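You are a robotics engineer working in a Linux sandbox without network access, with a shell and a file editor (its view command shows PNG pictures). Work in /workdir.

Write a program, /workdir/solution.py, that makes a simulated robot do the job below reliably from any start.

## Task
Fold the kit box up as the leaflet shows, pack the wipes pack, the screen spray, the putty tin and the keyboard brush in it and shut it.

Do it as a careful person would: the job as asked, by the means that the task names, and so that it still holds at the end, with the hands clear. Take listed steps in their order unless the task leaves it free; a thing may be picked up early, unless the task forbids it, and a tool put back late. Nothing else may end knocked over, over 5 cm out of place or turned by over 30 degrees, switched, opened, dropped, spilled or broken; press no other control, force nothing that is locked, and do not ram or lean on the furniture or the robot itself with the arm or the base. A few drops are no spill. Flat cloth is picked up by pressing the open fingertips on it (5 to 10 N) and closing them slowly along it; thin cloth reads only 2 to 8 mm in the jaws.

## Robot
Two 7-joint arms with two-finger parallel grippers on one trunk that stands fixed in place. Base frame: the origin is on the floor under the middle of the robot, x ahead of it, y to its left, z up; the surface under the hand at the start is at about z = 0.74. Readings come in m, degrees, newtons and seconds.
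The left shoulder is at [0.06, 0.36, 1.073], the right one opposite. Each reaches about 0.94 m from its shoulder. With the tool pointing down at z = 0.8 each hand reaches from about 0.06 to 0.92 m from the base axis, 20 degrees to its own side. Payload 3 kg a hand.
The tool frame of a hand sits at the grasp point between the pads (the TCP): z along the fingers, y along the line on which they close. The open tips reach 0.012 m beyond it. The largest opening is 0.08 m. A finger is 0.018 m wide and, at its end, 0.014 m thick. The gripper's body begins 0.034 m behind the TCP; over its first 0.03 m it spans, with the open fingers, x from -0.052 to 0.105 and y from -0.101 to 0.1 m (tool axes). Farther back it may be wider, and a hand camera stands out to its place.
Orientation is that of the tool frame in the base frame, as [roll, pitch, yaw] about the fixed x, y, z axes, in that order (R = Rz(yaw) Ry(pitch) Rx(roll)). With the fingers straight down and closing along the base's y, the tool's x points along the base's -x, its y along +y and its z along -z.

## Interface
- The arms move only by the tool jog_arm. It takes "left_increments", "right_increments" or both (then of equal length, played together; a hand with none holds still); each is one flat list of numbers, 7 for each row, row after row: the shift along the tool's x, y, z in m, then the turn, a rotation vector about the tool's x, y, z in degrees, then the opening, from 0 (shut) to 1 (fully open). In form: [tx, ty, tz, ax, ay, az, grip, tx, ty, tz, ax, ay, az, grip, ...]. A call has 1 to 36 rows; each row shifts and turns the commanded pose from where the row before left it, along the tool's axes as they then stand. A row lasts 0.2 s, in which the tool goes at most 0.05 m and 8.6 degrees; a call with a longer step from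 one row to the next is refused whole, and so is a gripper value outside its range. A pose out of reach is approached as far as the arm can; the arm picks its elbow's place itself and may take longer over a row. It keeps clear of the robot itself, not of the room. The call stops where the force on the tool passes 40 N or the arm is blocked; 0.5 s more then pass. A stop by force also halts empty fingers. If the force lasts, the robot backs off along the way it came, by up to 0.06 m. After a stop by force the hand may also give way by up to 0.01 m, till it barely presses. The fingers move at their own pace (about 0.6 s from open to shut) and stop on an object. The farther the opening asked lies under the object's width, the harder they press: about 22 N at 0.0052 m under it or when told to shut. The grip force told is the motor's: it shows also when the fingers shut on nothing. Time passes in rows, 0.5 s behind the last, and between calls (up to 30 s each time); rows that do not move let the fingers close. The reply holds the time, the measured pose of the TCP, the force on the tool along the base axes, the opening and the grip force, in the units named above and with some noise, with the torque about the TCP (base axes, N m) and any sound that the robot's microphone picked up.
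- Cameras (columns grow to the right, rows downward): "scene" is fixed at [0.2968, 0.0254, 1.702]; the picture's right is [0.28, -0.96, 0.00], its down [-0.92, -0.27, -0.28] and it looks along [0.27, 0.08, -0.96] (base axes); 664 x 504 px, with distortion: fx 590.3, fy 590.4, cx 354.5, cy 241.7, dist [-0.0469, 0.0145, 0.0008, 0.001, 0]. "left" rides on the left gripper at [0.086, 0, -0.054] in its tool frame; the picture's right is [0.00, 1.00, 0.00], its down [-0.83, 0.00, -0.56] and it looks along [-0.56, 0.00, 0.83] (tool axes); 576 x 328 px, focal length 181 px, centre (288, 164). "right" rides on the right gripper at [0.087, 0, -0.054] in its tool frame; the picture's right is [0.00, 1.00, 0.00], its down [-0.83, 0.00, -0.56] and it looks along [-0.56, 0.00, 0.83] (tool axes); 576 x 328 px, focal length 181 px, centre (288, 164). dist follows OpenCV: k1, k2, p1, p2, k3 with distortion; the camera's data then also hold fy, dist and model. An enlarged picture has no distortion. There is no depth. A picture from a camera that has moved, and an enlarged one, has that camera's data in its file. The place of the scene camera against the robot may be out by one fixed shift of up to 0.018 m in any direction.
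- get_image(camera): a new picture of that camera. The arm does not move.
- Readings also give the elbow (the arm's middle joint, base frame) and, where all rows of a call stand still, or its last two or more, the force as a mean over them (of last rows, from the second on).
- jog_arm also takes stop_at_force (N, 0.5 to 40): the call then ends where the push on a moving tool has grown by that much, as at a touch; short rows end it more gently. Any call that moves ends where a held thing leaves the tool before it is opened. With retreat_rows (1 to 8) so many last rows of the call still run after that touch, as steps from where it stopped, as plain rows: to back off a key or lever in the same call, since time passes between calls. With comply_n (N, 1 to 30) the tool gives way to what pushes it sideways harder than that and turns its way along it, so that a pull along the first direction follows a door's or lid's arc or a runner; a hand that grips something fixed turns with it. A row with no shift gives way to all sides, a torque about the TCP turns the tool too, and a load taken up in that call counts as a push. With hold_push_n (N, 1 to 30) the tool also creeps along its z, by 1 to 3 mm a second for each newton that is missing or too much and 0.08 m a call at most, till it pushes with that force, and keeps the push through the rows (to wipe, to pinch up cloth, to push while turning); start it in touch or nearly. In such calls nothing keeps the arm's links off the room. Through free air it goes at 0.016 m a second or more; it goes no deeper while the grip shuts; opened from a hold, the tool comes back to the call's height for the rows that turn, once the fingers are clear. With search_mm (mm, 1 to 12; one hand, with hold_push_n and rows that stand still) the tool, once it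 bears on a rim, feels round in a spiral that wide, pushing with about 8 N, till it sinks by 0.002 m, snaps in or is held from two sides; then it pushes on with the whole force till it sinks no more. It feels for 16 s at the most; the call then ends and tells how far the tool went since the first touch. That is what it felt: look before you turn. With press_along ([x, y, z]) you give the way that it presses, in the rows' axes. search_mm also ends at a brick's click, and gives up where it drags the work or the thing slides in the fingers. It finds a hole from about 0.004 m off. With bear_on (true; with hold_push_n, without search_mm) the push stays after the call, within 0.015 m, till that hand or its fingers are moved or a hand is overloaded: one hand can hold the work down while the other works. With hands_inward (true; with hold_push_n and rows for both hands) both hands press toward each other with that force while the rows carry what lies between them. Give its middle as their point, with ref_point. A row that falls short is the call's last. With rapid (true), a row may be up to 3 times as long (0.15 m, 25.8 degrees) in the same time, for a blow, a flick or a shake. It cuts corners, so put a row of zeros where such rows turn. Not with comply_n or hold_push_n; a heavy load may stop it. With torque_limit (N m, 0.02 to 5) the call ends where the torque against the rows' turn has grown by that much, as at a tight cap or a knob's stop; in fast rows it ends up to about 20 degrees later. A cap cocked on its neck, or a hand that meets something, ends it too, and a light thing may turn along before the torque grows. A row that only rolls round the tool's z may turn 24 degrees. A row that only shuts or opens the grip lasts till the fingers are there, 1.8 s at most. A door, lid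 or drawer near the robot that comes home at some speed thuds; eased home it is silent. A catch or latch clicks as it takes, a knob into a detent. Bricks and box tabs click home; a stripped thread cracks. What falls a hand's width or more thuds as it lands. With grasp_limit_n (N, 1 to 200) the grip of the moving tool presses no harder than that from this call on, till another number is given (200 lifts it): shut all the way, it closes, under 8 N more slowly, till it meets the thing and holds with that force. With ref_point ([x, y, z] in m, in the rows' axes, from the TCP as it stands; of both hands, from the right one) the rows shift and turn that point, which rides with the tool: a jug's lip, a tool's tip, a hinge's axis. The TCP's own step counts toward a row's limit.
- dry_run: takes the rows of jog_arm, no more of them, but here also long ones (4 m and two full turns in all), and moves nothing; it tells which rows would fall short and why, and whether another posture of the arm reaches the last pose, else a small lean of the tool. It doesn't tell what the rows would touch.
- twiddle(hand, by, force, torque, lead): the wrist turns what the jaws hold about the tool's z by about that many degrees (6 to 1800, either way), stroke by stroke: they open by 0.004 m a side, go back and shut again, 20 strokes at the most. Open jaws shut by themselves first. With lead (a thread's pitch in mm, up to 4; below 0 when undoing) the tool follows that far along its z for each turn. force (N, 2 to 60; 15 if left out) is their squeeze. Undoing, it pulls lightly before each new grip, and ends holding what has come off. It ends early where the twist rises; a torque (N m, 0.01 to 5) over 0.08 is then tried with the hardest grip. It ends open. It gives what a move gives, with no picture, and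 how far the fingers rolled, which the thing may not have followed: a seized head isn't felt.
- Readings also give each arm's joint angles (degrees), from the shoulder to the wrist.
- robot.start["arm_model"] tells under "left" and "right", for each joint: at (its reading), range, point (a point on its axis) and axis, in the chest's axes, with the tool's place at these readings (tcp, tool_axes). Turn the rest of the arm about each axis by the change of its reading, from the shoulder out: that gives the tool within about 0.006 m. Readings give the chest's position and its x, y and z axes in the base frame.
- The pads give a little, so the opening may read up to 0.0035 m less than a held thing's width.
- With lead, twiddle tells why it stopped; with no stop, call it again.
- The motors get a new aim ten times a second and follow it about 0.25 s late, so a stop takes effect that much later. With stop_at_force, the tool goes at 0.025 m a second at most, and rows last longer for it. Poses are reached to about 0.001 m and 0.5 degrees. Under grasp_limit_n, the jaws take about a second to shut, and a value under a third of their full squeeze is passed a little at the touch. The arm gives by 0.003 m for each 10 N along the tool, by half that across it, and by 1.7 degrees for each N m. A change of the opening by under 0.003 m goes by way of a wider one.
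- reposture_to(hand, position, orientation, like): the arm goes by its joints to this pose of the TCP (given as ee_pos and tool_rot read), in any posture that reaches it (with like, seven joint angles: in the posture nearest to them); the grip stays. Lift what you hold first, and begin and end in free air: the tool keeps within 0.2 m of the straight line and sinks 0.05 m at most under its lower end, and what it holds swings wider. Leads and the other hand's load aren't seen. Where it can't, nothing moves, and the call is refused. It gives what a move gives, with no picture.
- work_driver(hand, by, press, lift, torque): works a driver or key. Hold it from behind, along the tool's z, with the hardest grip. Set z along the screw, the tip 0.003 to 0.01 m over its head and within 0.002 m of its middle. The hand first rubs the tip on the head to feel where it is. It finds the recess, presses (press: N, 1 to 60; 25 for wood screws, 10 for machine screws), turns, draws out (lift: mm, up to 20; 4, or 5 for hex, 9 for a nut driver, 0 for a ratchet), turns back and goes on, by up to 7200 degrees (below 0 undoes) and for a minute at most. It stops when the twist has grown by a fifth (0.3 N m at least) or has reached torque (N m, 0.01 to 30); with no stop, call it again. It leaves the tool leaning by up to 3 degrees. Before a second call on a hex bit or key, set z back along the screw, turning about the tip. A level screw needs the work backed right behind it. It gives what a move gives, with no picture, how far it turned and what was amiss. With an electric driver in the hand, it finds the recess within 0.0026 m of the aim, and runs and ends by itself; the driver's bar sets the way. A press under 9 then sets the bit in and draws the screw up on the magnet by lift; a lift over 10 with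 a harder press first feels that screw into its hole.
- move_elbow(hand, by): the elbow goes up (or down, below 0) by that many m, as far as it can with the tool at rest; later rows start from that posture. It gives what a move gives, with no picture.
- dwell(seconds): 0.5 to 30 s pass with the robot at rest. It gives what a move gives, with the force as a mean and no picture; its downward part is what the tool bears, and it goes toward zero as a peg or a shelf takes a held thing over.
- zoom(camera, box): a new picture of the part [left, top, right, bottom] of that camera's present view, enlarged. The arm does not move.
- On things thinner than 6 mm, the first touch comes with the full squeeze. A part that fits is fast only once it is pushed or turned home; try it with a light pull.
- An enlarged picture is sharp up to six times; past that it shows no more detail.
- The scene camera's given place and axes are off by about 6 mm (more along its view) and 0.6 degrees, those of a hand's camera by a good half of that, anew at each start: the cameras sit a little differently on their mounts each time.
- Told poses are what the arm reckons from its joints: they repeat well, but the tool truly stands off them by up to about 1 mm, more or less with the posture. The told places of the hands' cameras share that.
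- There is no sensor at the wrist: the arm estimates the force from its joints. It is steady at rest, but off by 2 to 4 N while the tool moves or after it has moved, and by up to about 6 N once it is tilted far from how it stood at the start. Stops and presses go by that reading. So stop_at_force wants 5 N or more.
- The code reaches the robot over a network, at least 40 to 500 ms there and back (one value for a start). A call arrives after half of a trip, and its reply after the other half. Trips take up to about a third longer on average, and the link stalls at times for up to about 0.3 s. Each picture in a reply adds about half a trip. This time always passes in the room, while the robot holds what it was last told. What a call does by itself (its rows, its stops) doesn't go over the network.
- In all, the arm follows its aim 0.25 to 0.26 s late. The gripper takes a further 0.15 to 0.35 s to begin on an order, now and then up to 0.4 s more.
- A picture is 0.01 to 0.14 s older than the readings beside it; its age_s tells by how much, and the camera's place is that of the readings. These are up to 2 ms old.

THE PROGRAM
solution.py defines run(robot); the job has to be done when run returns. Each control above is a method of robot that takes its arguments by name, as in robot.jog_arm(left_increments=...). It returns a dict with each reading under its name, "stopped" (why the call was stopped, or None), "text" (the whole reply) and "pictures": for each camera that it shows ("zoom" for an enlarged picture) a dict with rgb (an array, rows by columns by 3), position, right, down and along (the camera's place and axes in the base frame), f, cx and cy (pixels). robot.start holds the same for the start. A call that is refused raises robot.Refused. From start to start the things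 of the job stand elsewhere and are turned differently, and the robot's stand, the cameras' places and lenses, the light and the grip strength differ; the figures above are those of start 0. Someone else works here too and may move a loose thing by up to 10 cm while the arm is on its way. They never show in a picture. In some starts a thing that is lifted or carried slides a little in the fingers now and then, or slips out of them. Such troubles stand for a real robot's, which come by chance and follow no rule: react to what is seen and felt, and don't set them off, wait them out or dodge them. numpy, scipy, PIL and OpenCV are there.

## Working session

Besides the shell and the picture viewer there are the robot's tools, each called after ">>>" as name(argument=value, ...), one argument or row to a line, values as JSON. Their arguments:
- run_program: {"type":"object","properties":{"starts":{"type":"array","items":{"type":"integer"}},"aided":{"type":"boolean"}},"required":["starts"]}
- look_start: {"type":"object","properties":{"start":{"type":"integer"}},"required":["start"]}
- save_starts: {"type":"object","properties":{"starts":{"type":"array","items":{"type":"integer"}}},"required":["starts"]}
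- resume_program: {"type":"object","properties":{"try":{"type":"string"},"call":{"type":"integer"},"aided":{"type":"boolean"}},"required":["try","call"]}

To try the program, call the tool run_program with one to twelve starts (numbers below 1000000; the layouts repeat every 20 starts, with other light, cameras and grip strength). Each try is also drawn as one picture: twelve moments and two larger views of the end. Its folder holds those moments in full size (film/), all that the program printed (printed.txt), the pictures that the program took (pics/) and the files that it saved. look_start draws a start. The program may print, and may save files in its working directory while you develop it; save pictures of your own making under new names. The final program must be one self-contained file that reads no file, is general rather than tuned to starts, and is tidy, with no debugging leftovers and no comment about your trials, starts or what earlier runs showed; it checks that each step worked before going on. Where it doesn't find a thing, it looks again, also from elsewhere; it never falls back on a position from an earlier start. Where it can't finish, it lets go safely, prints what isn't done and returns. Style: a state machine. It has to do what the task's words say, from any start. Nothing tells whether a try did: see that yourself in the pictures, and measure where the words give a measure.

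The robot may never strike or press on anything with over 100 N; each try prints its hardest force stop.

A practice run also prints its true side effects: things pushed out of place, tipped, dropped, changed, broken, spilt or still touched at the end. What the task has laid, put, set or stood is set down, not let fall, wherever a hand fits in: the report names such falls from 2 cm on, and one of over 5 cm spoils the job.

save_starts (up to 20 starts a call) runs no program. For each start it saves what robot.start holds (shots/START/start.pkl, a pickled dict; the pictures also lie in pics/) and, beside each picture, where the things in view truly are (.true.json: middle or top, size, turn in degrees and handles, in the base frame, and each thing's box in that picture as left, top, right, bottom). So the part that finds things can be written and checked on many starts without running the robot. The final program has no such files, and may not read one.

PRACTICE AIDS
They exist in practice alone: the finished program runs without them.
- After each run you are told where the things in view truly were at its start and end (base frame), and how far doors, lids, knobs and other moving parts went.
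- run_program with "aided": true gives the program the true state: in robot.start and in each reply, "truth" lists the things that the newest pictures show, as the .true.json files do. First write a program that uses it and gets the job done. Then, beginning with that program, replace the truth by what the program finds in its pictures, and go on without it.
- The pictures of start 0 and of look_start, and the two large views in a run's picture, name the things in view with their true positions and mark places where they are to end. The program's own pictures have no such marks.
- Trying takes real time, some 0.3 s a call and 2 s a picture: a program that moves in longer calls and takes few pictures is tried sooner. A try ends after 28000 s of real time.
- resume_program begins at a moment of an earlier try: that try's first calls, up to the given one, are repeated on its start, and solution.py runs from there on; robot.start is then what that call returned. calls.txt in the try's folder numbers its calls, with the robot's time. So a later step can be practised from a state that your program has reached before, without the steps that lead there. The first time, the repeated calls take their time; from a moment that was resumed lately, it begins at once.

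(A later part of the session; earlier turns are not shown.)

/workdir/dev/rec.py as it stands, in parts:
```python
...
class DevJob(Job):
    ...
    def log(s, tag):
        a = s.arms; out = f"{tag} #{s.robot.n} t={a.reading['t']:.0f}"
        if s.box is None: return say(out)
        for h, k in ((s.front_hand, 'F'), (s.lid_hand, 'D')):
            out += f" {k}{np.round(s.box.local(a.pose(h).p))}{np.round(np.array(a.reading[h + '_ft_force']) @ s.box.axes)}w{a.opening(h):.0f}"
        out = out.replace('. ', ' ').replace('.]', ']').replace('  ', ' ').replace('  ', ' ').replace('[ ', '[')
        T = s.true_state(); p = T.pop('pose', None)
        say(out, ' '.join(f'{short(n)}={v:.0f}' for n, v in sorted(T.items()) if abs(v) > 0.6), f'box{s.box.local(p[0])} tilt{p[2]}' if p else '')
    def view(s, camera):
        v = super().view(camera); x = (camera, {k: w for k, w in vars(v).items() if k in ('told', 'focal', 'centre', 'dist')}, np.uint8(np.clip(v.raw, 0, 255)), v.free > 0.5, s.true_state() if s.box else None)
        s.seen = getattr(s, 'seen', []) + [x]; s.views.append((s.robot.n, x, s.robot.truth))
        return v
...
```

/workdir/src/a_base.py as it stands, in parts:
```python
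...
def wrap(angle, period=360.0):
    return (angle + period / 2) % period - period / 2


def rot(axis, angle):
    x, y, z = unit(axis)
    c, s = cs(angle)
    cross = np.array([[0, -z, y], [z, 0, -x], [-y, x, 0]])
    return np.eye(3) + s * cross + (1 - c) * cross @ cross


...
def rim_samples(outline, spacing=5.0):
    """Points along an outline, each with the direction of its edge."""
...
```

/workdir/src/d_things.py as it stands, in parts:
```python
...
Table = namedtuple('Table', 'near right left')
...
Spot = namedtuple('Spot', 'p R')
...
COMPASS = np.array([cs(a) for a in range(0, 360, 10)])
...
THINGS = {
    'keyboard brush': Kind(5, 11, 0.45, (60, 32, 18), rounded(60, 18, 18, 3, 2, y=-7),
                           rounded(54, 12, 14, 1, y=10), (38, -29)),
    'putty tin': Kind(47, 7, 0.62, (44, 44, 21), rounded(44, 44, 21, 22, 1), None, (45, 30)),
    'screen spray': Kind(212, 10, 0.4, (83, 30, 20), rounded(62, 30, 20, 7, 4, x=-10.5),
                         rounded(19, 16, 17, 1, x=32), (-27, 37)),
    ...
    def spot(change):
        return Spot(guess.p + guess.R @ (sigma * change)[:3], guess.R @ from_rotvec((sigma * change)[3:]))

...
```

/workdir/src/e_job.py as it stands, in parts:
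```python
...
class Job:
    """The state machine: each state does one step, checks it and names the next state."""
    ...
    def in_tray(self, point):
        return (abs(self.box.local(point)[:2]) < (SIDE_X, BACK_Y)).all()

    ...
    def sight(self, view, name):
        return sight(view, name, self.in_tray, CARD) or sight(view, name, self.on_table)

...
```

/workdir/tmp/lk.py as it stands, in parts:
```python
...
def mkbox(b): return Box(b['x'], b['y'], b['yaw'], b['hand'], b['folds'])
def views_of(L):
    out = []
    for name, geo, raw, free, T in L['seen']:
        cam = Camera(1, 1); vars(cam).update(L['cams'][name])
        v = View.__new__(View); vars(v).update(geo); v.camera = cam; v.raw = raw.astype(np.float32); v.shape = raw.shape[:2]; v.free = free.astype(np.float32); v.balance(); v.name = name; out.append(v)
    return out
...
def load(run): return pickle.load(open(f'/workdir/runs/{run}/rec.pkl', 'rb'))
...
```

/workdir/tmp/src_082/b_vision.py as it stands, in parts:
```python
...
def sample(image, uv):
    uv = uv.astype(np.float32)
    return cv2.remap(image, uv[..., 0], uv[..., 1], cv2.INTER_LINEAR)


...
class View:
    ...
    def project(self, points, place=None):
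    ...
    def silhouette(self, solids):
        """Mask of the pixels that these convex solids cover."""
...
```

>>> run_program(
  starts=[12,3,5,10],
  aided=true,
)

```text
start 12: the program ran to its end; ended at 674 s after 389 calls; force stops 0; side effects: none; picture: runs/085_start12/film.png
truly, at the start (base frame, m): kit box middle [0.458, 0.203, 0.741], turned 161.0 degrees; wipes pack middle [0.649, 0.096, 0.75], turned -141.0 degrees; kit box inside top [0.457, 0.202, 0.743], turned 161.0 degrees; screen spray middle [0.734, 0.301, 0.75], turned -113.0 degrees; putty tin middle [0.682, -0.079, 0.75], turned -61.0 degrees; keyboard brush middle [0.639, -0.175, 0.749], turned 162.0 degrees; kit box left lid wing middle [0.475, -0.031, 0.741], turned to 0.0 degrees (shut 90.0, open 0.0); kit box inner wall middle [0.512, 0.358, 0.741], turned to -0.0 degrees (shut 90.0, open 0.0); kit box wall top middle [0.503, 0.332, 0.741], turned to -0.0 degrees (shut 90.0, open 0.0); kit box lid flap middle [0.355, -0.09, 0.741], turned to 0.0 degrees (shut 90.0, open 0.0); kit box left back ear middle [0.52, 0.067, 0.741], turned to 0.0 degrees (shut 90.0, open 0.0); kit box lid middle [0.388, 0.003, 0.741], turned to 0.0 degrees (shut 90.0, open 0.0); kit box front wall middle [0.494, 0.306, 0.741], turned to -0.0 degrees (shut 90.0, open 0.0); kit box left front ear middle [0.592, 0.273, 0.741], turned to -0.0 degrees (shut 90.0, open 0.0); kit box right front ear middle [0.396, 0.341, 0.741], turned to -0.0 degrees (shut 90.0, open 0.0); kit box back wall middle [0.422, 0.101, 0.741], turned to -0.0 degrees (shut 90.0, open 0.0)
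truly, at the end (base frame, m): kit box inside top [0.508, 0.146, 0.743], turned -172.0 degrees; kit box wall top middle [0.497, 0.228, 0.791], turned to 87.7 degrees (shut 90.0, open 0.0); kit box lid middle [0.509, 0.143, 0.787], turned to 92.1 degrees (shut 90.0, open 0.0); kit box inner wall middle [0.498, 0.224, 0.767], turned to 91.4 degrees (shut 90.0, open 0.0); kit box front wall middle [0.497, 0.231, 0.766], turned to 89.4 degrees (shut 90.0, open 0.0); kit box right lid wing middle [0.434, 0.135, 0.768], turned to 87.8 degrees (shut 90.0, open 0.0); kit box right side middle [0.43, 0.137, 0.766], turned to 89.5 degrees (shut 90.0, open 0.0); kit box left side middle [0.587, 0.158, 0.766], turned to 89.5 degrees (shut 90.0, open 0.0); kit box back wall middle [0.519, 0.064, 0.766], turned to 90.3 degrees (shut 90.0, open 0.0); box leaflet middle [0.867, -0.001, 0.873], turned -82.0 degrees; folded teal t-shirt middle [0.513, -0.435, 0.769], turned -87.0 degrees; folded teal t-shirt middle [0.519, -0.429, 0.75], turned -90.0 degrees
truly, parts that move: kit box left lid wing turns from 90 (shut) to 0 (open) degrees: 0 at the start, -0.1 to 172 on the way, 92.2 at the end; kit box inner wall turns from 90 (shut) to 0 (open) degrees: -0 at the start, -0.1 to 109.5 on the way, 91.4 at the end; kit box wall top turns from 90 (shut) to 0 (open) degrees: -0 at the start, -0 to 89.6 on the way, 87.7 at the end; kit box lid flap turns from 90 (shut) to 0 (open) degrees: 0 at the start, -0.1 to 172 on the way, 97.8 at the end; kit box left back ear turns from 90 (shut) to 0 (open) degrees: 0 at the start, -35.9 to 169.4 on the way, 84.4 at the end; kit box lid turns from 90 (shut) to 0 (open) degrees: 0 at the start, -2.8 to 92.1 on the way, 92.1 at the end; kit box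 front wall turns from 90 (shut) to 0 (open) degrees: -0 at the start, -0.1 to 90.5 on the way, 89.4 at the end; kit box left front ear turns from 90 (shut) to 0 (open) degrees: -0 at the start, -35.4 to 140.9 on the way, 89.6 at the end

su0 pb15 ssw39 fsw77 ffe90 sfw109 rfw126 lfw133 mr147 fbe163 slf181 clf226(gap18) rbw245 pt263 pt276 cp282 pt285 pt297 cp303 pt306 pt318 cp324 pt327 pt339 cp345 tts348 sl361 cl386

start 3: the program ran to its end; ended at 694 s after 461 calls; force stops 0; side effects: none; picture: runs/085_start3/film.png
truly, at the start (base frame, m): kit box middle [0.422, -0.013, 0.741], turned 18.0 degrees; wipes pack middle [0.614, 0.031, 0.75], turned 116.0 degrees; kit box inside top [0.421, -0.011, 0.743], turned 18.0 degrees; screen spray middle [0.608, 0.134, 0.75], turned -77.0 degrees; putty tin middle [0.513, -0.254, 0.75], turned 88.0 degrees; keyboard brush middle [0.638, -0.227, 0.749], turned -102.0 degrees; kit box right back ear middle [0.487, 0.122, 0.741], turned to 0.0 degrees (shut 90.0, open 0.0); kit box inner wall middle [0.473, -0.169, 0.741], turned to 0.0 degrees (shut 90.0, open 0.0); kit box right lid wing middle [0.444, 0.221, 0.741], turned to 0.0 degrees (shut 90.0, open 0.0); kit box right side middle [0.521, 0.019, 0.741], turned to -0.0 degrees (shut 90.0, open 0.0); kit box back wall middle [0.388, 0.09, 0.741], turned to -0.0 degrees (shut 90.0, open 0.0); kit box wall top middle [0.465, -0.143, 0.741], turned to -0.0 degrees (shut 90.0, open 0.0); kit box right front ear middle [0.555, -0.085, 0.741], turned to -0.0 degrees (shut 90.0, open 0.0); kit box lid middle [0.356, 0.189, 0.741], turned to 0.0 degrees (shut 90.0, open 0.0); folded teal t-shirt middle [0.464, -0.479, 0.769], turned -89.0 degrees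; kit box front wall middle [0.456, -0.116, 0.741], turned to -0.0 degrees (shut 90.0, open 0.0)
truly, at the end (base frame, m): kit box middle [0.427, -0.124, 0.741], turned 8.0 degrees; wipes pack middle [0.614, 0.031, 0.75], turned 116.0 degrees; kit box inside top [0.427, -0.122, 0.743], turned 8.0 degrees; screen spray middle [0.537, 0.103, 0.75], turned -75.0 degrees; putty tin middle [0.467, -0.088, 0.753], turned 127.0 degrees; keyboard brush middle [0.469, -0.149, 0.752], turned -173.0 degrees; folded teal t-shirt middle [0.464, -0.479, 0.769], turned -89.0 degrees; folded teal t-shirt middle [0.469, -0.472, 0.75], turned -91.0 degrees; kit box wall top middle [0.439, -0.204, 0.791], turned to 88.8 degrees (shut 90.0, open 0.0); kit box front wall middle [0.439, -0.207, 0.766], turned to 89.4 degrees (shut 90.0, open 0.0); kit box inner wall middle [0.438, -0.2, 0.766], turned to 90.4 degrees (shut 90.0, open 0.0); kit box lid flap middle [0.391, 0.121, 0.866], turned to 97.9 degrees (shut 90.0, open 0.0); kit box left side middle [0.348, -0.135, 0.766], turned to 89.2 degrees (shut 90.0, open 0.0); kit box right side middle [0.505, -0.112, 0.766], turned to 89.2 degrees (shut 90.0, open 0.0); kit box right lid wing middle [0.473, 0.071, 0.827], turned to 92.1 degrees (shut 90.0, open 0.0); kit box lid middle [0.399, 0.067, 0.809], turned to -1.1 degrees (shut 90.0, open 0.0)
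truly, parts that move: kit box right back ear turns from 90 (shut) to 0 (open) degrees: 0 at the start, -36 to 172 on the way, 84.1 at the end; kit box inner wall turns from 90 (shut) to 0 (open) degrees: 0 at the start, 0 to 109.2 on the way, 90.4 at the end; kit box right lid wing turns from 90 (shut) to 0 (open) degrees: 0 at the start, -0.1 to 172 on the way, 92.1 at the end; kit box right side turns from 90 (shut) to 0 (open) degrees: -0 at the start, -0 to 150.1 on the way, 89.2 at the end; kit box back wall turns from 90 (shut) to 0 (open) degrees: -0 at the start, -4.8 to 88.3 on the way, 32.7 at the end; kit box wall top turns from 90 (shut) to 0 (open) degrees: -0 at the start, -0 to 97.8 on the way, 88.8 at the end; kit box right front ear turns from 90 (shut) to 0 (open) degrees: -0 at the start, -35.5 to 139.9 on the way, 89.6 at the end; kit box lid turns from 90 (shut) to 0 (open) degrees: 0 at the start, -2.4 to 9.5 on the way, -1.1 at the end
pick thing: the screen spray does not lie still
pick thing: the screen spray does not lie still
TROUBLE pick_thing the screen spray does not lie still
TROUBLE pick_thing the screen spray does not lie still
TROUBLE pick_thing the screen spray does not lie still
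su0 pb15 ssw15 fsw53 ffe66 sfw84 rfw100 lfw105 mr121 fbe137 slf155 clf202(gap18) rbw221 pt240 pt252 cp258 pt261 pt274 cp280 pt283! cp328 pt331! cp395 pt398!

start 5: the program ran to its end; ended at 658 s after 385 calls; force stops 0; side effects: none; picture: runs/085_start5/film.png
truly, at the start (base frame, m): kit box middle [0.416, -0.025, 0.741], turned -18.0 degrees; wipes pack middle [0.655, 0.117, 0.75], turned 100.0 degrees; kit box inside top [0.417, -0.023, 0.743], turned -18.0 degrees; screen spray middle [0.666, 0.242, 0.75], turned -11.0 degrees; putty tin middle [0.603, -0.117, 0.75], turned -88.0 degrees; keyboard brush middle [0.681, -0.043, 0.749], turned 9.0 degrees; kit box lid flap middle [0.51, 0.272, 0.741], turned to 0.0 degrees (shut 90.0, open 0.0); kit box lid middle [0.48, 0.177, 0.741], turned to 0.0 degrees (shut 90.0, open 0.0); kit box right lid wing middle [0.57, 0.152, 0.741], turned to 0.0 degrees (shut 90.0, open 0.0); kit box left lid wing middle [0.392, 0.209, 0.741], turned to 0.0 degrees (shut 90.0, open 0.0); kit box right front ear middle [0.482, -0.161, 0.741], turned to -0.0 degrees (shut 90.0, open 0.0); kit box back wall middle [0.449, 0.079, 0.741], turned to -0.0 degrees (shut 90.0, open 0.0); kit box right back ear middle [0.548, 0.047, 0.741], turned to 0.0 degrees (shut 90.0, open 0.0); kit box wall top middle [0.375, -0.155, 0.741], turned to -0.0 degrees (shut 90.0, open 0.0); kit box front wall middle [0.384, -0.129, 0.741], turned to -0.0 degrees (shut 90.0, open 0.0); kit box inner wall middle [0.367, -0.182, 0.741], turned to 0.0 degrees (shut 90.0, open 0.0)
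truly, at the end (base frame, m): kit box middle [0.426, -0.108, 0.741], turned 0.0 degrees; wipes pack middle [0.655, 0.117, 0.75], turned 100.0 degrees; kit box inside top [0.426, -0.107, 0.743], turned 0.0 degrees; screen spray middle [0.675, 0.238, 0.75], turned -8.0 degrees; putty tin middle [0.472, -0.079, 0.753], turned -104.0 degrees; keyboard brush middle [0.464, -0.14, 0.752], turned -3.0 degrees; kit box right lid wing middle [0.501, 0.077, 0.828], turned to 92.6 degrees (shut 90.0, open 0.0); folded teal t-shirt middle [0.514, -0.479, 0.769], turned -89.0 degrees; folded teal t-shirt middle [0.519, -0.472, 0.75], turned -91.0 degrees; kit box lid flap middle [0.428, 0.139, 0.867], turned to 98.0 degrees (shut 90.0, open 0.0); kit box lid middle [0.427, 0.084, 0.81], turned to -1.1 degrees (shut 90.0, open 0.0); box leaflet middle [0.87, -0.003, 0.873], turned -90.0 degrees; kit box right back ear middle [0.478, -0.026, 0.766], turned to 85.7 degrees (shut 90.0, open 0.0); kit box wall top middle [0.426, -0.189, 0.791], turned to 87.7 degrees (shut 90.0, open 0.0); kit box back wall middle [0.427, -0.003, 0.755], turned to 32.9 degrees (shut 90.0, open 0.0); kit box front wall middle [0.426, -0.193, 0.766], turned to 89.4 degrees (shut 90.0, open 0.0)
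truly, parts that move: kit box lid flap turns from 90 (shut) to 0 (open) degrees: 0 at the start, 0 to 172 on the way, 98 at the end; kit box lid turns from 90 (shut) to 0 (open) degrees: 0 at the start, -3.4 to 9.4 on the way, -1.1 at the end; kit box right lid wing turns from 90 (shut) to 0 (open) degrees: 0 at the start, 0 to 172 on the way, 92.6 at the end; kit box left lid wing turns from 90 (shut) to 0 (open) degrees: 0 at the start, -0.1 to 93.9 on the way, 47.7 at the end; kit box right front ear turns from 90 (shut) to 0 (open) degrees: -0 at the start, -53.6 to 139 on the way, 89.6 at the end; kit box back wall turns from 90 (shut) to 0 (open) degrees: -0 at the start, -5.4 to 87.7 on the way, 32.9 at the end; kit box right back ear turns from 90 (shut) to 0 (open) degrees: 0 at the start, -54 to 168.9 on the way, 85.7 at the end; kit box wall top turns from 90 (shut) to 0 (open) degrees: -0 at the start, -0 to 97.4 on the way, 87.7 at the end
pick thing: the screen spray does not lie still
pick thing: the screen spray does not lie still
TROUBLE pick_thing the screen spray does not lie still
TROUBLE pick_thing the screen spray does not lie still
TROUBLE pick_thing the screen spray does not lie still
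su0 pb15 ssw28 fsw83 ffe96 sfw114 rfw131 lfw137 mr157 fbe173 slf192 clf238(gap17) rbw257 pt276 pt288 cp294 pt297 pt309 cp315 pt318! cp339 pt342! cp363 pt366!

start 10: the program ran to its end; ended at 537 s after 334 calls; force stops 1, the hardest at 40 N; side effects: crew pile was pushed out of place; picture: runs/085_start10/film.png
truly, at the start (base frame, m): kit box middle [0.39, -0.07, 0.741], turned 12.0 degrees; wipes pack middle [0.592, 0.093, 0.75], turned -163.0 degrees; kit box inside top [0.389, -0.068, 0.743], turned 12.0 degrees; screen spray middle [0.487, 0.263, 0.75], turned -12.0 degrees; putty tin middle [0.623, -0.226, 0.75], turned -169.0 degrees; keyboard brush middle [0.614, 0.019, 0.749], turned 170.0 degrees; kit box inner wall middle [0.424, -0.23, 0.741], turned to 0.0 degrees (shut 90.0, open 0.0); kit box wall top middle [0.418, -0.203, 0.741], turned to -0.0 degrees (shut 90.0, open 0.0); kit box right front ear middle [0.514, -0.156, 0.741], turned to -0.0 degrees (shut 90.0, open 0.0); kit box front wall middle [0.412, -0.176, 0.741], turned to -0.0 degrees (shut 90.0, open 0.0); kit box right side middle [0.491, -0.048, 0.741], turned to -0.0 degrees (shut 90.0, open 0.0); kit box left front ear middle [0.311, -0.199, 0.741], turned to -0.0 degrees (shut 90.0, open 0.0); kit box left side middle [0.288, -0.092, 0.741], turned to -0.0 degrees (shut 90.0, open 0.0); folded teal t-shirt middle [0.464, -0.479, 0.769], turned -89.0 degrees; box leaflet middle [0.788, 0.071, 0.873], turned -93.0 degrees; folded teal t-shirt middle [0.469, -0.472, 0.75], turned -91.0 degrees
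truly, at the end (base frame, m): kit box middle [0.271, -0.319, 0.741], turned -39.0 degrees; wipes pack middle [0.592, 0.093, 0.75], turned -163.0 degrees; kit box inside top [0.272, -0.317, 0.743], turned -39.0 degrees; screen spray middle [0.491, 0.264, 0.75], turned -10.0 degrees; putty tin middle [0.331, -0.324, 0.753], turned 138.0 degrees; keyboard brush middle [0.29, -0.365, 0.752], turned 141.0 degrees; kit box right lid wing middle [0.448, -0.215, 0.812], turned to 91.9 degrees (shut 90.0, open 0.0); kit box lid flap middle [0.429, -0.121, 0.852], turned to 98.2 degrees (shut 90.0, open 0.0); kit box lid middle [0.395, -0.163, 0.795], turned to 18.9 degrees (shut 90.0, open 0.0); kit box right back ear middle [0.364, -0.286, 0.766], turned to 83.9 degrees (shut 90.0, open 0.0); kit box left lid wing middle [0.324, -0.112, 0.808], turned to 46.4 degrees (shut 90.0, open 0.0); kit box back wall middle [0.339, -0.234, 0.747], turned to 13.2 degrees (shut 90.0, open 0.0); kit box right side middle [0.333, -0.368, 0.766], turned to 89.1 degrees (shut 90.0, open 0.0); kit box left back ear middle [0.281, -0.223, 0.766], turned to 89.0 degrees (shut 90.0, open 0.0); kit box left side middle [0.209, -0.269, 0.766], turned to 89.1 degrees (shut 90.0, open 0.0); kit box wall top middle [0.221, -0.382, 0.791], turned to 86.2 degrees (shut 90.0, open 0.0)
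truly, parts that move: kit box inner wall turns from 90 (shut) to 0 (open) degrees: 0 at the start, 0 to 111.5 on the way, 93 at the end; kit box wall top turns from 90 (shut) to 0 (open) degrees: -0 at the start, -0 to 97.1 on the way, 86.2 at the end; kit box right front ear turns from 90 (shut) to 0 (open) degrees: -0 at the start, -36.2 to 136.9 on the way, 89.6 at the end; kit box front wall turns from 90 (shut) to 0 (open) degrees: -0 at the start, -0 to 90.5 on the way, 89.4 at the end; kit box right side turns from 90 (shut) to 0 (open) degrees: -0 at the start, -0 to 150.2 on the way, 89.1 at the end; kit box left front ear turns from 90 (shut) to 0 (open) degrees: -0 at the start, -46.5 to 142.8 on the way, 89.6 at the end; kit box left side turns from 90 (shut) to 0 (open) degrees: -0 at the start, -0 to 153 on the way, 89.1 at the end; kit box back wall turns from 90 (shut) to 0 (open) degrees: -0 at the start, -10.5 to 88.5 on the way, 13.2 at the end
pack thing: a move ended early: stopped in row 26 (left hand): the force on the tool passed its limit at 40 N (the readings are from after the stop); the commanded pose is now the measured one
check packing: the box is not where it was
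TROUBLE pack_thing a move ended early: stopped in row 26 (left hand): the force on the tool passed its limit at 40 N (the readings are from after the stop); the commanded pose is now the measured one
TROUBLE check_packing the box is not where it was
TROUBLE check_packing the box is not where it was
su0 pb15 ssw28(gap9) fsw65 ffe78 sfw96 rfw115 lfw120 mr147 fbe163 slf182 clf229(gap18) rbw248 pt266 pt278 cp284 pt287 pt300 cp306 pt309 pt321! cp326! cp331!
```

```bash
cd /workdir && for s in 3 5; do grep -A32 "== raise_back" runs/085_start$s/log.txt | cut -c1-200 | tail -22; echo; done; grep -A32 "== raise_back" runs/085_start10/log.txt | cut -c1-260 | tail -18
```

```text
== pick_thing #261-274 t=468 gap 504('bar', 'block') fmax 3 sw[62, 50]
   ! 278 ["stopped in row 15 (right hand): the force on the tool changed by as much as was asked; the commanded pose now lies on the row's line, as far along as the tool got"]
== pack_thing #274-280 t=479 gap 370('bar', 'bar') fmax 3 sw[62, 53]
  look #283 sh0.91/439 at 429,-124,9 err[ 1.7 -0.3] 0.9 ba=32/33 fl=84/98 fbe=92 fw=91/92 nbe=88 nw=49/49
  things #283 kb[ 39. -34.]e[ 3. -2.] pt[46. 29.]e[2. 0.] ss[219. 229.]e[1. 2.] wp[209. 125.]e[2. 1.]
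== check_packing #280-283 t=484 gap 168('block', 'block') fmax 1 sw[54, 70]
  things #286 kb[ 39. -34.]e[ 4. -2.] pt[46. 30.]e[3. 0.] ss[219. 228.]e[2. 1.] wp[210. 125.]e[2. 1.]
  things #290 ss[159. 211.]e[ 1. -1.] wp[208. 123.]e[ 1. -1.]
  things #294 ss[123. 205.]e[-19.  -6.] wp[208. 124.]e[ 1. -0.]
  things #297
  things #300 kb[ 40. -30.]e[4. 1.] pt[47. 29.]e[ 3. -0.] wp[208. 126.]e[1. 2.]
  things #304 kb[ 40. -31.]e[4. 1.] pt[47. 29.]e[ 3. -0.] ss[146. 206.]e[ 4. -1.] wp[209. 125.]e[2. 1.]
  things #308
  things #311 kb[ 40. -31.]e[4. 1.] pt[47. 29.]e[ 3. -0.] wp[207. 125.]e[0. 1.]
  things #315 kb[ 40. -30.]e[4. 1.] pt[47. 29.]e[ 3. -0.] ss[145. 206.]e[ 3. -1.] wp[209. 125.]e[2. 1.]
  things #319
  things #322 kb[ 39. -15.]e[ 1. 17.] pt[47. 29.]e[ 3. -0.] wp[208. 125.]e[0. 1.]
  things #326 kb[ 40. -30.]e[4. 1.] pt[47. 29.]e[ 4. -0.] ss[146. 206.]e[ 4. -1.] wp[209. 125.]e[2. 1.]
TROUBLE pick_thing the screen spray does not lie still
 at #326 t=536 F[-34 -347 240][0 0 1]w80 D[111 586 238][1 -2 -1]w80 fw=89 fw=92 fl=98 fr=89 in=90 li=-1 nw=89 ri=89 box[-1.7  0.3  1. ] tilt0
== pick_thing #283-326 t=536 gap 375('bar', 'bar') fmax 2 sw[64, 67]
  look #331 sh0.91/436 at 429,-124,9 err[ 1.5 -0.4] 0.9 ba=32/33 fl=83/98 fbe=92 fw=91/92 nbe=88 nw=50/49

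   ! 313 ["stopped in row 15 (right hand): the force on the tool changed by as much as was asked; the commanded pose now lies on the row's line, as far along as the tool got"]
== pack_thing #309-315 t=570 gap 361('bar', 'bar') fmax 2 sw[57, 34]
  look #318 sh0.92/442 at 425,-108,-1 err[-1.3  0.3] -0.6 ba=32/33 fl=85/98 fbe=90 fw=92/93 nbe=93 nw=48/48
  things #318 kb[ 41. -33.]e[ 1. -1.] pt[47. 29.]e[-0. -0.] wp[229. 226.]e[ 1. -1.]
== check_packing #315-318 t=574 gap 164('block', 'block') fmax 3 sw[52, 54]
  things #321 kb[ 41. -32.]e[1. 0.] pt[47. 31.]e[-0.  2.] wp[229. 226.]e[ 1. -1.]
  things #325 kb[ 40. -30.]e[1. 2.] pt[47. 32.]e[0. 2.] ss[246. 347.]e[-0. -1.] wp[228. 226.]e[-0. -1.]
  things #329 ss[244. 327.]e[ -3. -21.] wp[227. 228.]e[-1.  1.]
  things #331 ss[246. 348.]e[-0. -0.] wp[227. 228.]e[-1.  1.]
  things #333 ss[243. 327.]e[ -3. -21.] wp[227. 229.]e[-1.  2.]
  things #335 ss[246. 348.]e[-0. -0.] wp[227. 229.]e[-1.  2.]
  things #337 ss[244. 327.]e[ -3. -21.] wp[227. 229.]e[-1.  2.]
TROUBLE pick_thing the screen spray does not lie still
 at #337 t=597 F[9 -363 241][0 1 -1]w80 D[227 350 74][-1 1 2]w80 ba=33 fbe=86 fw=93 fl=98 fr=89 li=-1 ri=88 box[ 1.3 -0.3  1. ] tilt0
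== pick_thing #318-337 t=597 gap 566('j6', 'bar') fmax 3 sw[62, 55]
  look #342 sh0.87/424 at 425,-108,-1 err[-1.4  0.2] -0.6 ba=32/33 fl=84/98 fbe=90 fw=92/93 nbe=94 nw=49/48
  things #342 kb[ 40. -32.]e[ 1. -0.] pt[46. 29.]e[-1. -1.] wp[228. 226.]e[ 0. -1.]
== check_packing #339-342 t=605 gap 166('block', 'block') fmax 1 sw[56, 54]
  things #345 kb[ 41. -31.]e[1. 0.] pt[46. 31.]e[-1.  2.] wp[228. 226.]e[ 0. -1.]
  things #349 kb[ 41. -30.]e[1. 2.] pt[47. 31.]e[0. 2.] ss[246. 347.]e[-0. -1.] wp[228. 226.]e[-0. -1.]
  things #353 ss[243. 327.]e[ -3. -21.] wp[227. 229.]e[-1.  1.]
  things #355 ss[246. 348.]e[-0. -0.] wp[227. 228.]e[-1.  1.]

  look #309 sh0.94/429 at 432,-181,4 err[-2.   0.2] -0.7 ri=90/86 ba=34/33 fl=78/98 fbe=86 fw=93/92 nbe=93 nw=46/46
  things #309 kb[ 37. -37.]e[-1. -3.] pt[48. 33.]e[-2.  4.] wp[182. 259.]e[ 2. -2.]
== check_packing #306-309 t=496 gap 163('block', 'block') fmax 2 sw[57, 64]
  things #312 kb[ 37. -33.]e[-1.  1.] pt[48. 28.]e[-2. -1.] ss[ 91. 439.]e[1. 0.] wp[181. 260.]e[ 1. -1.]
  things #316 ss[ 90. 438.]e[ 0. -1.]
== pick_thing #309-321 t=513 gap 335('block', 'bar') fmax 3 sw[65, 60]
   ! 322 ['stopped in row 26 (left hand): the force on the tool passed its limit at 40 N (the readings are from after the stop); the commanded pose is now the measured one']
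TROUBLE pack_thing a move ended early: stopped in row 26 (left hand): the force on the tool passed its limit at 40 N (the readings are from after the stop); the commanded pose is now the measured one
 at #322 t=518 F[-24 -288 240][1 -0 -1]w80 D[41 51 85][3 3 2]w29 ba=3 fbe=84 fw=89 fw=92 fl=98 li=49 nbe=89 nw=46 box[-174.9 -151.2    2. ] tilt0
== pack_thing #321-322 t=518 gap 192('bar', 'bar') fmax 5 sw[65, 60]
  look #329 sh0.20/49 at 432,-181,4 err[171.  125.5] 43.3 ri=90/86 ba=34/13 li=0/19 fl=78/98 fbe=86/84 fw=93/92 nbe=93/89 nw=46/46
TROUBLE check_packing the box is not where it was
 at #329 t=532 F[-0 -70 193][0 -1 -0]w80 D[0 210 193][-0 1 1]w80 ba=13 fbe=84 fw=89 fw=92 fl=98 li=19 nbe=89 nw=89 nw=46 ri=86 box[-171.  -125.5    1. ] tilt0
== check_packing #326-329 t=532 gap 165('block', 'block') fmax 2 sw[57, 64]
  look #334 sh0.38/94 at 432,-181,4 err[171.  125.5] 43.3 ri=90/86 ba=34/13 li=0/19 fl=78/98 fbe=86/84 fw=93/92 nbe=93/89 nw=46/46
TROUBLE check_packing the box is not where it was
 at #334 t=536 F[-0 -70 192][-0 0 0]w80 D[-0 210 192][0 2 1]w80 ba=13 fbe=84 fw=89 fw=92 fl=98 li=19 nbe=89 nw=89 nw=46 ri=86 box[-171.  -125.5    2. ] tilt0
== check_packing #331-334 t=536 gap 165('block', 'block') fmax 2 sw[57, 64]
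```

View /workdir/runs/085_start10/film.png

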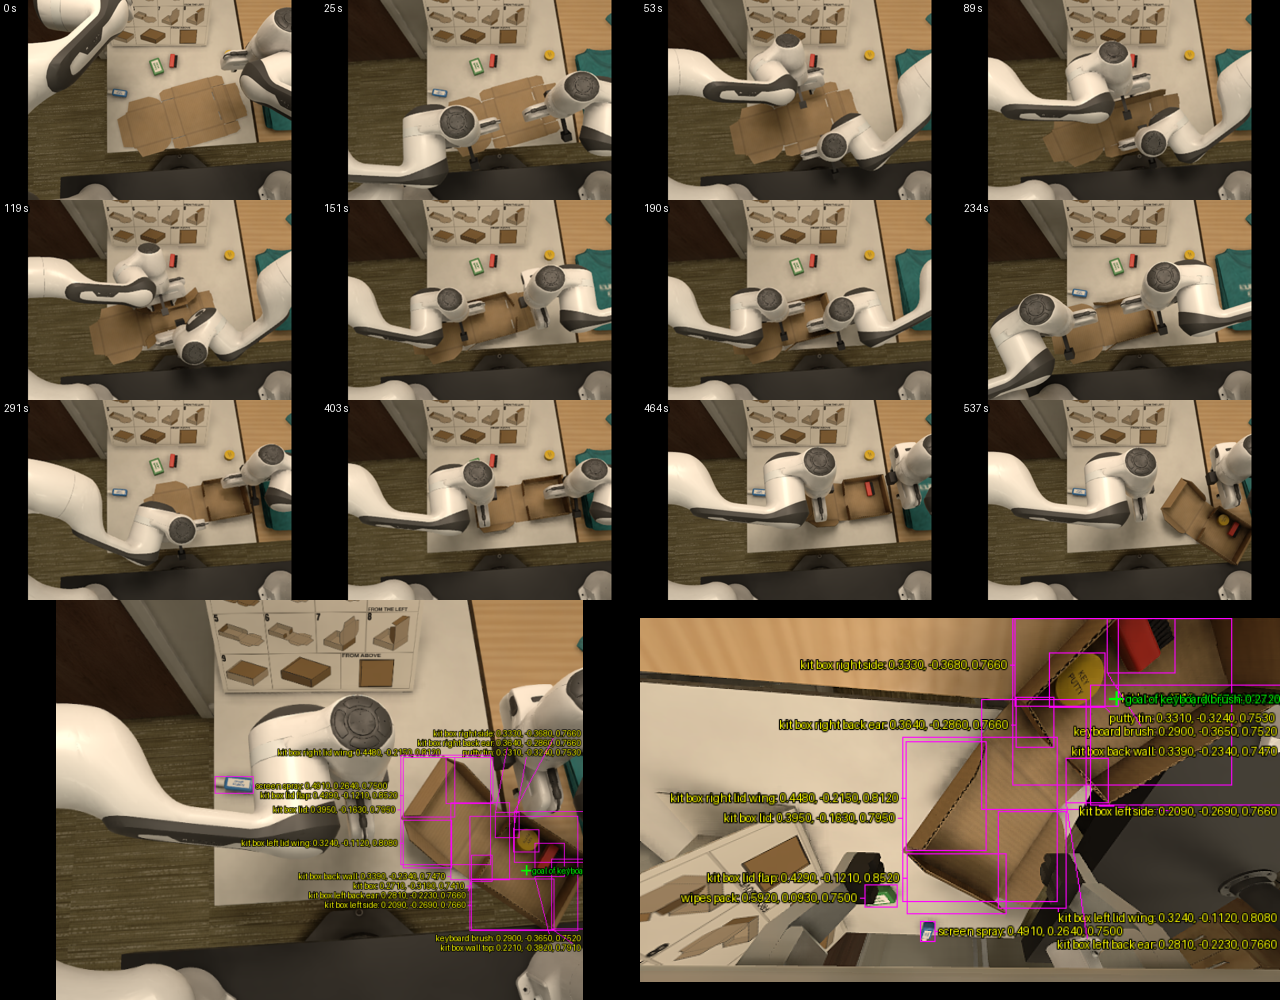

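```bash
cd /workdir && python3 tmp/it.py 085_start3 290 294 297 && cp tmp/a.png tmp/b.png && python3 tmp/it.py 085_start5 329 331 && python3 -c "
import cv2, numpy as np
a=cv2.imread('/workdir/tmp/b.png'); b=cv2.imread('/workdir/tmp/a.png')
b=np.hstack([b,np.zeros((650,600,3),'u1')])
cv2.imwrite('/workdir/tmp/a.png', np.vstack([a,b]))"
```

```text
290 left screen spray [158.5 211.    0. ] 0.2 [ 0.6 -1. ]
290 left wipes pack [208.5 123.4   0. ] 0.4 [ 1.5 -0.8]
294 left screen spray [122.5 204.9   0. ] 0.6 [-19.   -5.6]
294 left wipes pack [208.1 123.9   0. ] 0.7 [ 1.  -0.4]
329 left screen spray [243.6 327.2   0. ] 0.5 [ -3.2 -21. ]
329 left wipes pack [227.1 228.    0. ] 0.7 [-0.8  0.9]
331 left screen spray [246.5 348.1   0. ] 0.5 [-0.2 -0.2]
331 left wipes pack [227.3 228.3   0. ] 0.6 [-0.6  1.3]
```

View /workdir/tmp/a.png

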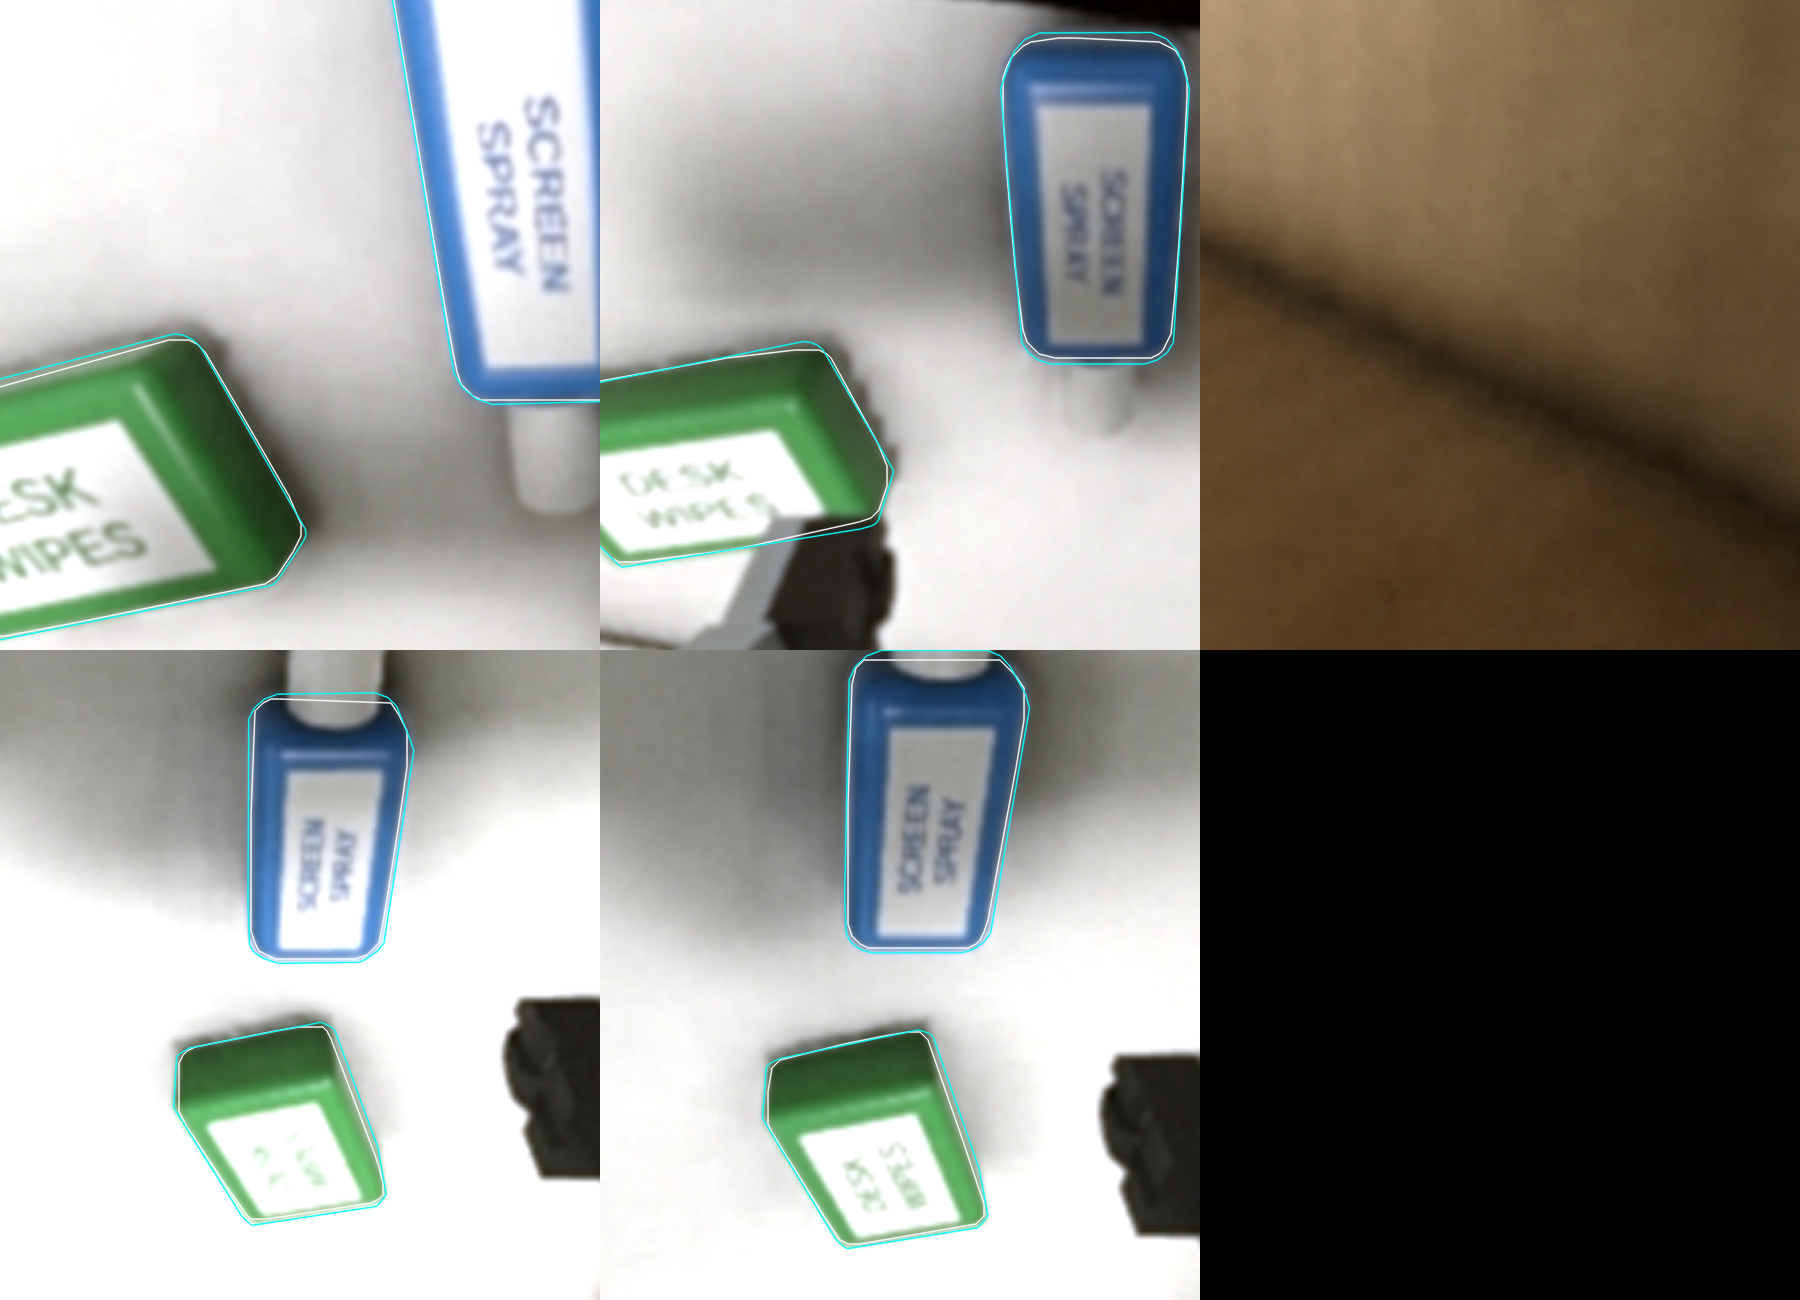

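```bash
cd /workdir && cat > tmp/trimset.py <<'EOF'
exec(open('/workdir/tmp/lk.py').read().split("if __name__")[0])
import os
from multiprocessing import Pool
def one(run):
    out = []
    try: R = load(run)
    except Exception as e: return out
    if 'views' not in R or not R['snaps']['end']['extra'].get('table'): return out
    for n, x, truth in R['views']:
        T = {t['name']: t for t in truth}
        sn = [s for s in R['snaps'].values() if s['n'] <= n + 1 and s['box']] or [s for s in R['snaps'].values() if s['box']][:1]
        j = Job.__new__(Job); j.box = mkbox(sn[-1]['box']); j.table = Table(*R['snaps']['end']['extra']['table'][2])
        st = [k for k, s in R['snaps'].items() if s['n'] <= n][-1]
        if not st.startswith(('survey', 'make_room', 'pick', 'check_pack')): continue
        v = views_of(dict(seen=[x], cams=R['snaps']['end']['cameras']))[0]
        for name in ('screen spray', 'keyboard brush'):
            if name not in T or T[name]['centre'][2] > 0.756: continue
            s = j.sight(v, name)
            if not s or s.miss > 3: continue
            kind = THINGS[name]; spot = s.spot; other = Spot(spot.p + spot.R @ (kind.body.mean(0) * (2, 2, 0)), spot.R @ rot(Z, 180))
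            a = math.degrees(math.atan2(spot.R[1, 0], spot.R[0, 0])) - T[name]['yaw']
            c = np.array(T[name]['centre']) * 1000
            out.append(dict(run=run, n=n, name=name, cam=x[0], p=spot.p, R=spot.R, a=wrap(a), d=np.linalg.norm((spot.p - c)[:2]), d2=np.linalg.norm((other.p - c)[:2]), scale=s.scale, miss=s.miss, x=x[:4] + (None,), cams=R['snaps']['end']['cameras'], st=st, tray=j.in_tray(spot.p)))
    return out
if __name__ == '__main__':
    runs = sorted(r for r in os.listdir('/workdir/runs') if r[:3] >= sys.argv[1])
    with Pool(8) as p: data = sum(p.map(one, runs), [])
    pickle.dump(data, open('/workdir/tmp/trim.pkl', 'wb'))
    for name in ('screen spray', 'keyboard brush'):
        d = [e for e in data if e['name'] == name]
        print(name, len(d), 'wrong by dist', sum(e['d'] > e['d2'] for e in d), np.histogram([e['a'] for e in d], np.arange(-225, 226, 90))[0])
EOF
nproc; time python3 tmp/trimset.py 070
```

```text
2
screen spray 323 wrong by dist 44 [  0  44   0 279   0]
keyboard brush 499 wrong by dist 44 [ 18   0 477   0   4]
real	0m36.484s
user	1m0.720s
sys	0m5.113s
```

```bash
cd /workdir && cat > tmp/trimev.py <<'EOF'
exec(open('/workdir/tmp/lk.py').read().split("if __name__")[0])
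data = pickle.load(open('/workdir/tmp/trim.pkl', 'rb'))
CAP = np.array([(x, 8 * c, 10 + 8 * s) for x in (21, 41.5) for c, s in COMPASS[::3]])
def outline_score(view, kind, trim, spot, scale, q):
    hull = cv2.convexHull(np.float32(view.project(spot.p + trim @ spot.R.T)))[:, 0]
    pts, dirs = rim_samples(hull.astype(float), 0.7)
    body = cv2.convexHull(np.float32(view.project(spot.p + kind.body @ spot.R.T)))
    keep = np.array([cv2.pointPolygonTest(body, (float(p[0]), float(p[1])), True) < -(1.5 + scale) for p in pts])
    if keep.sum() < 4: return 0.0
    pts, nor = pts[keep, :2], dirs[keep, 1::-1] * (1, -1)
    steps = np.linspace(-1, 1, 9) * (1.5 + 2 * scale)
    line = sample(view.L, pts[:, None] + nor[:, None] * steps[:, None])
    d = abs(line[:, 2:] - line[:, :-2]).max(1)
    return np.percentile(d, q)
def inout(view, kind, trim, spot, scale):
    m = view.silhouette([spot.p + trim @ spot.R.T]); b = cv2.dilate(view.silhouette([spot.p + kind.body @ spot.R.T]), np.ones((3, 3), 'u1'))
    k = np.ones((int(3 * scale) // 2 * 2 + 3,) * 2, 'u1'); o = cv2.dilate(m, k)
    i, r = (m > b), (o > m) & (b == 0)
    if i.sum() < 3 or r.sum() < 3: return 0
    return abs(np.median(view.L[i]) - np.median(view.L[r]))
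res = {}
for e in data:
    kind = THINGS[e['name']]; v = views_of(dict(seen=[e['x']], cams=e['cams']))[0]; v.L = np.log(v.rgb.sum(2) + 30)
    spot = Spot(e['p'], e['R']); other = Spot(spot.p + spot.R @ (kind.body.mean(0) * (2, 2, 0)), spot.R @ rot(Z, 180))
    ok = abs(wrap(e['a'] - (90 if 'spray' in e['name'] else 0))) < 90
    good, bad = (spot, other) if ok else (other, spot)
    trim = CAP if 'spray' in e['name'] else kind.trim
    e['s'] = {f'q{q}': [outline_score(v, kind, trim, s, e['scale'], q) for s in (good, bad)] for q in (20, 35, 50)}
    e['s']['io'] = [inout(v, kind, trim, s, e['scale']) for s in (good, bad)]
    e['s']['old'] = [1, 0] if ok else [0, 1]
for name in ('screen spray', 'keyboard brush'):
    for lo, hi in ((0, 0.35), (0.35, 0.5), (0.5, 0.8), (0.8, 9)):
      for tray in (False, True):
        d = [e for e in data if e['name'] == name and lo <= e['scale'] < hi and e['tray'] == tray]
        print(name, lo, hi, tray, len(d), {k: sum(e['s'][k][0] <= e['s'][k][1] for e in d) for k in data[0]['s']})
pickle.dump([{k: v for k, v in e.items() if k not in ('x', 'cams')} for e in data], open('/workdir/tmp/trim2.pkl', 'wb'))
EOF
time python3 tmp/trimev.py
```

```text
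screen spray 0 0.35 False 5 {'q20': np.int64(0), 'q35': np.int64(1), 'q50': np.int64(2), 'io': np.int64(0), 'old': 2}
screen spray 0 0.35 True 0 {'q20': 0, 'q35': 0, 'q50': 0, 'io': 0, 'old': 0}
screen spray 0.35 0.5 False 83 {'q20': np.int64(2), 'q35': np.int64(5), 'q50': np.int64(8), 'io': np.int64(19), 'old': 20}
screen spray 0.35 0.5 True 4 {'q20': np.int64(0), 'q35': np.int64(0), 'q50': np.int64(0), 'io': np.int64(0), 'old': 0}
screen spray 0.5 0.8 False 130 {'q20': np.int64(1), 'q35': np.int64(0), 'q50': np.int64(0), 'io': np.int64(20), 'old': 13}
screen spray 0.5 0.8 True 43 {'q20': np.int64(2), 'q35': np.int64(2), 'q50': np.int64(2), 'io': np.int64(4), 'old': 0}
screen spray 0.8 9 False 58 {'q20': np.int64(5), 'q35': np.int64(4), 'q50': np.int64(4), 'io': np.int64(4), 'old': 9}
screen spray 0.8 9 True 0 {'q20': 0, 'q35': 0, 'q50': 0, 'io': 0, 'old': 0}
keyboard brush 0 0.35 False 2 {'q20': np.int64(0), 'q35': np.int64(0), 'q50': np.int64(0), 'io': np.int64(0), 'old': 0}
keyboard brush 0 0.35 True 0 {'q20': 0, 'q35': 0, 'q50': 0, 'io': 0, 'old': 0}
keyboard brush 0.35 0.5 False 64 {'q20': np.int64(5), 'q35': np.int64(4), 'q50': np.int64(4), 'io': np.int64(13), 'old': 3}
keyboard brush 0.35 0.5 True 91 {'q20': np.int64(0), 'q35': np.int64(0), 'q50': np.int64(1), 'io': np.int64(7), 'old': 3}
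keyboard brush 0.5 0.8 False 140 {'q20': np.int64(4), 'q35': np.int64(4), 'q50': np.int64(4), 'io': np.int64(3), 'old': 1}
keyboard brush 0.5 0.8 True 160 {'q20': np.int64(25), 'q35': np.int64(26), 'q50': np.int64(27), 'io': np.int64(21), 'old': 15}
keyboard brush 0.8 9 False 28 {'q20': np.int64(0), 'q35': np.int64(0), 'q50': np.int64(0), 'io': np.int64(0), 'old': 0}
keyboard brush 0.8 9 True 14 {'q20': np.int64(0), 'q35': np.int64(0), 'q50': np.int64(0), 'io': np.int64(0), 'old': 0}
real	0m19.519s
user	0m18.392s
sys	0m1.280s
```

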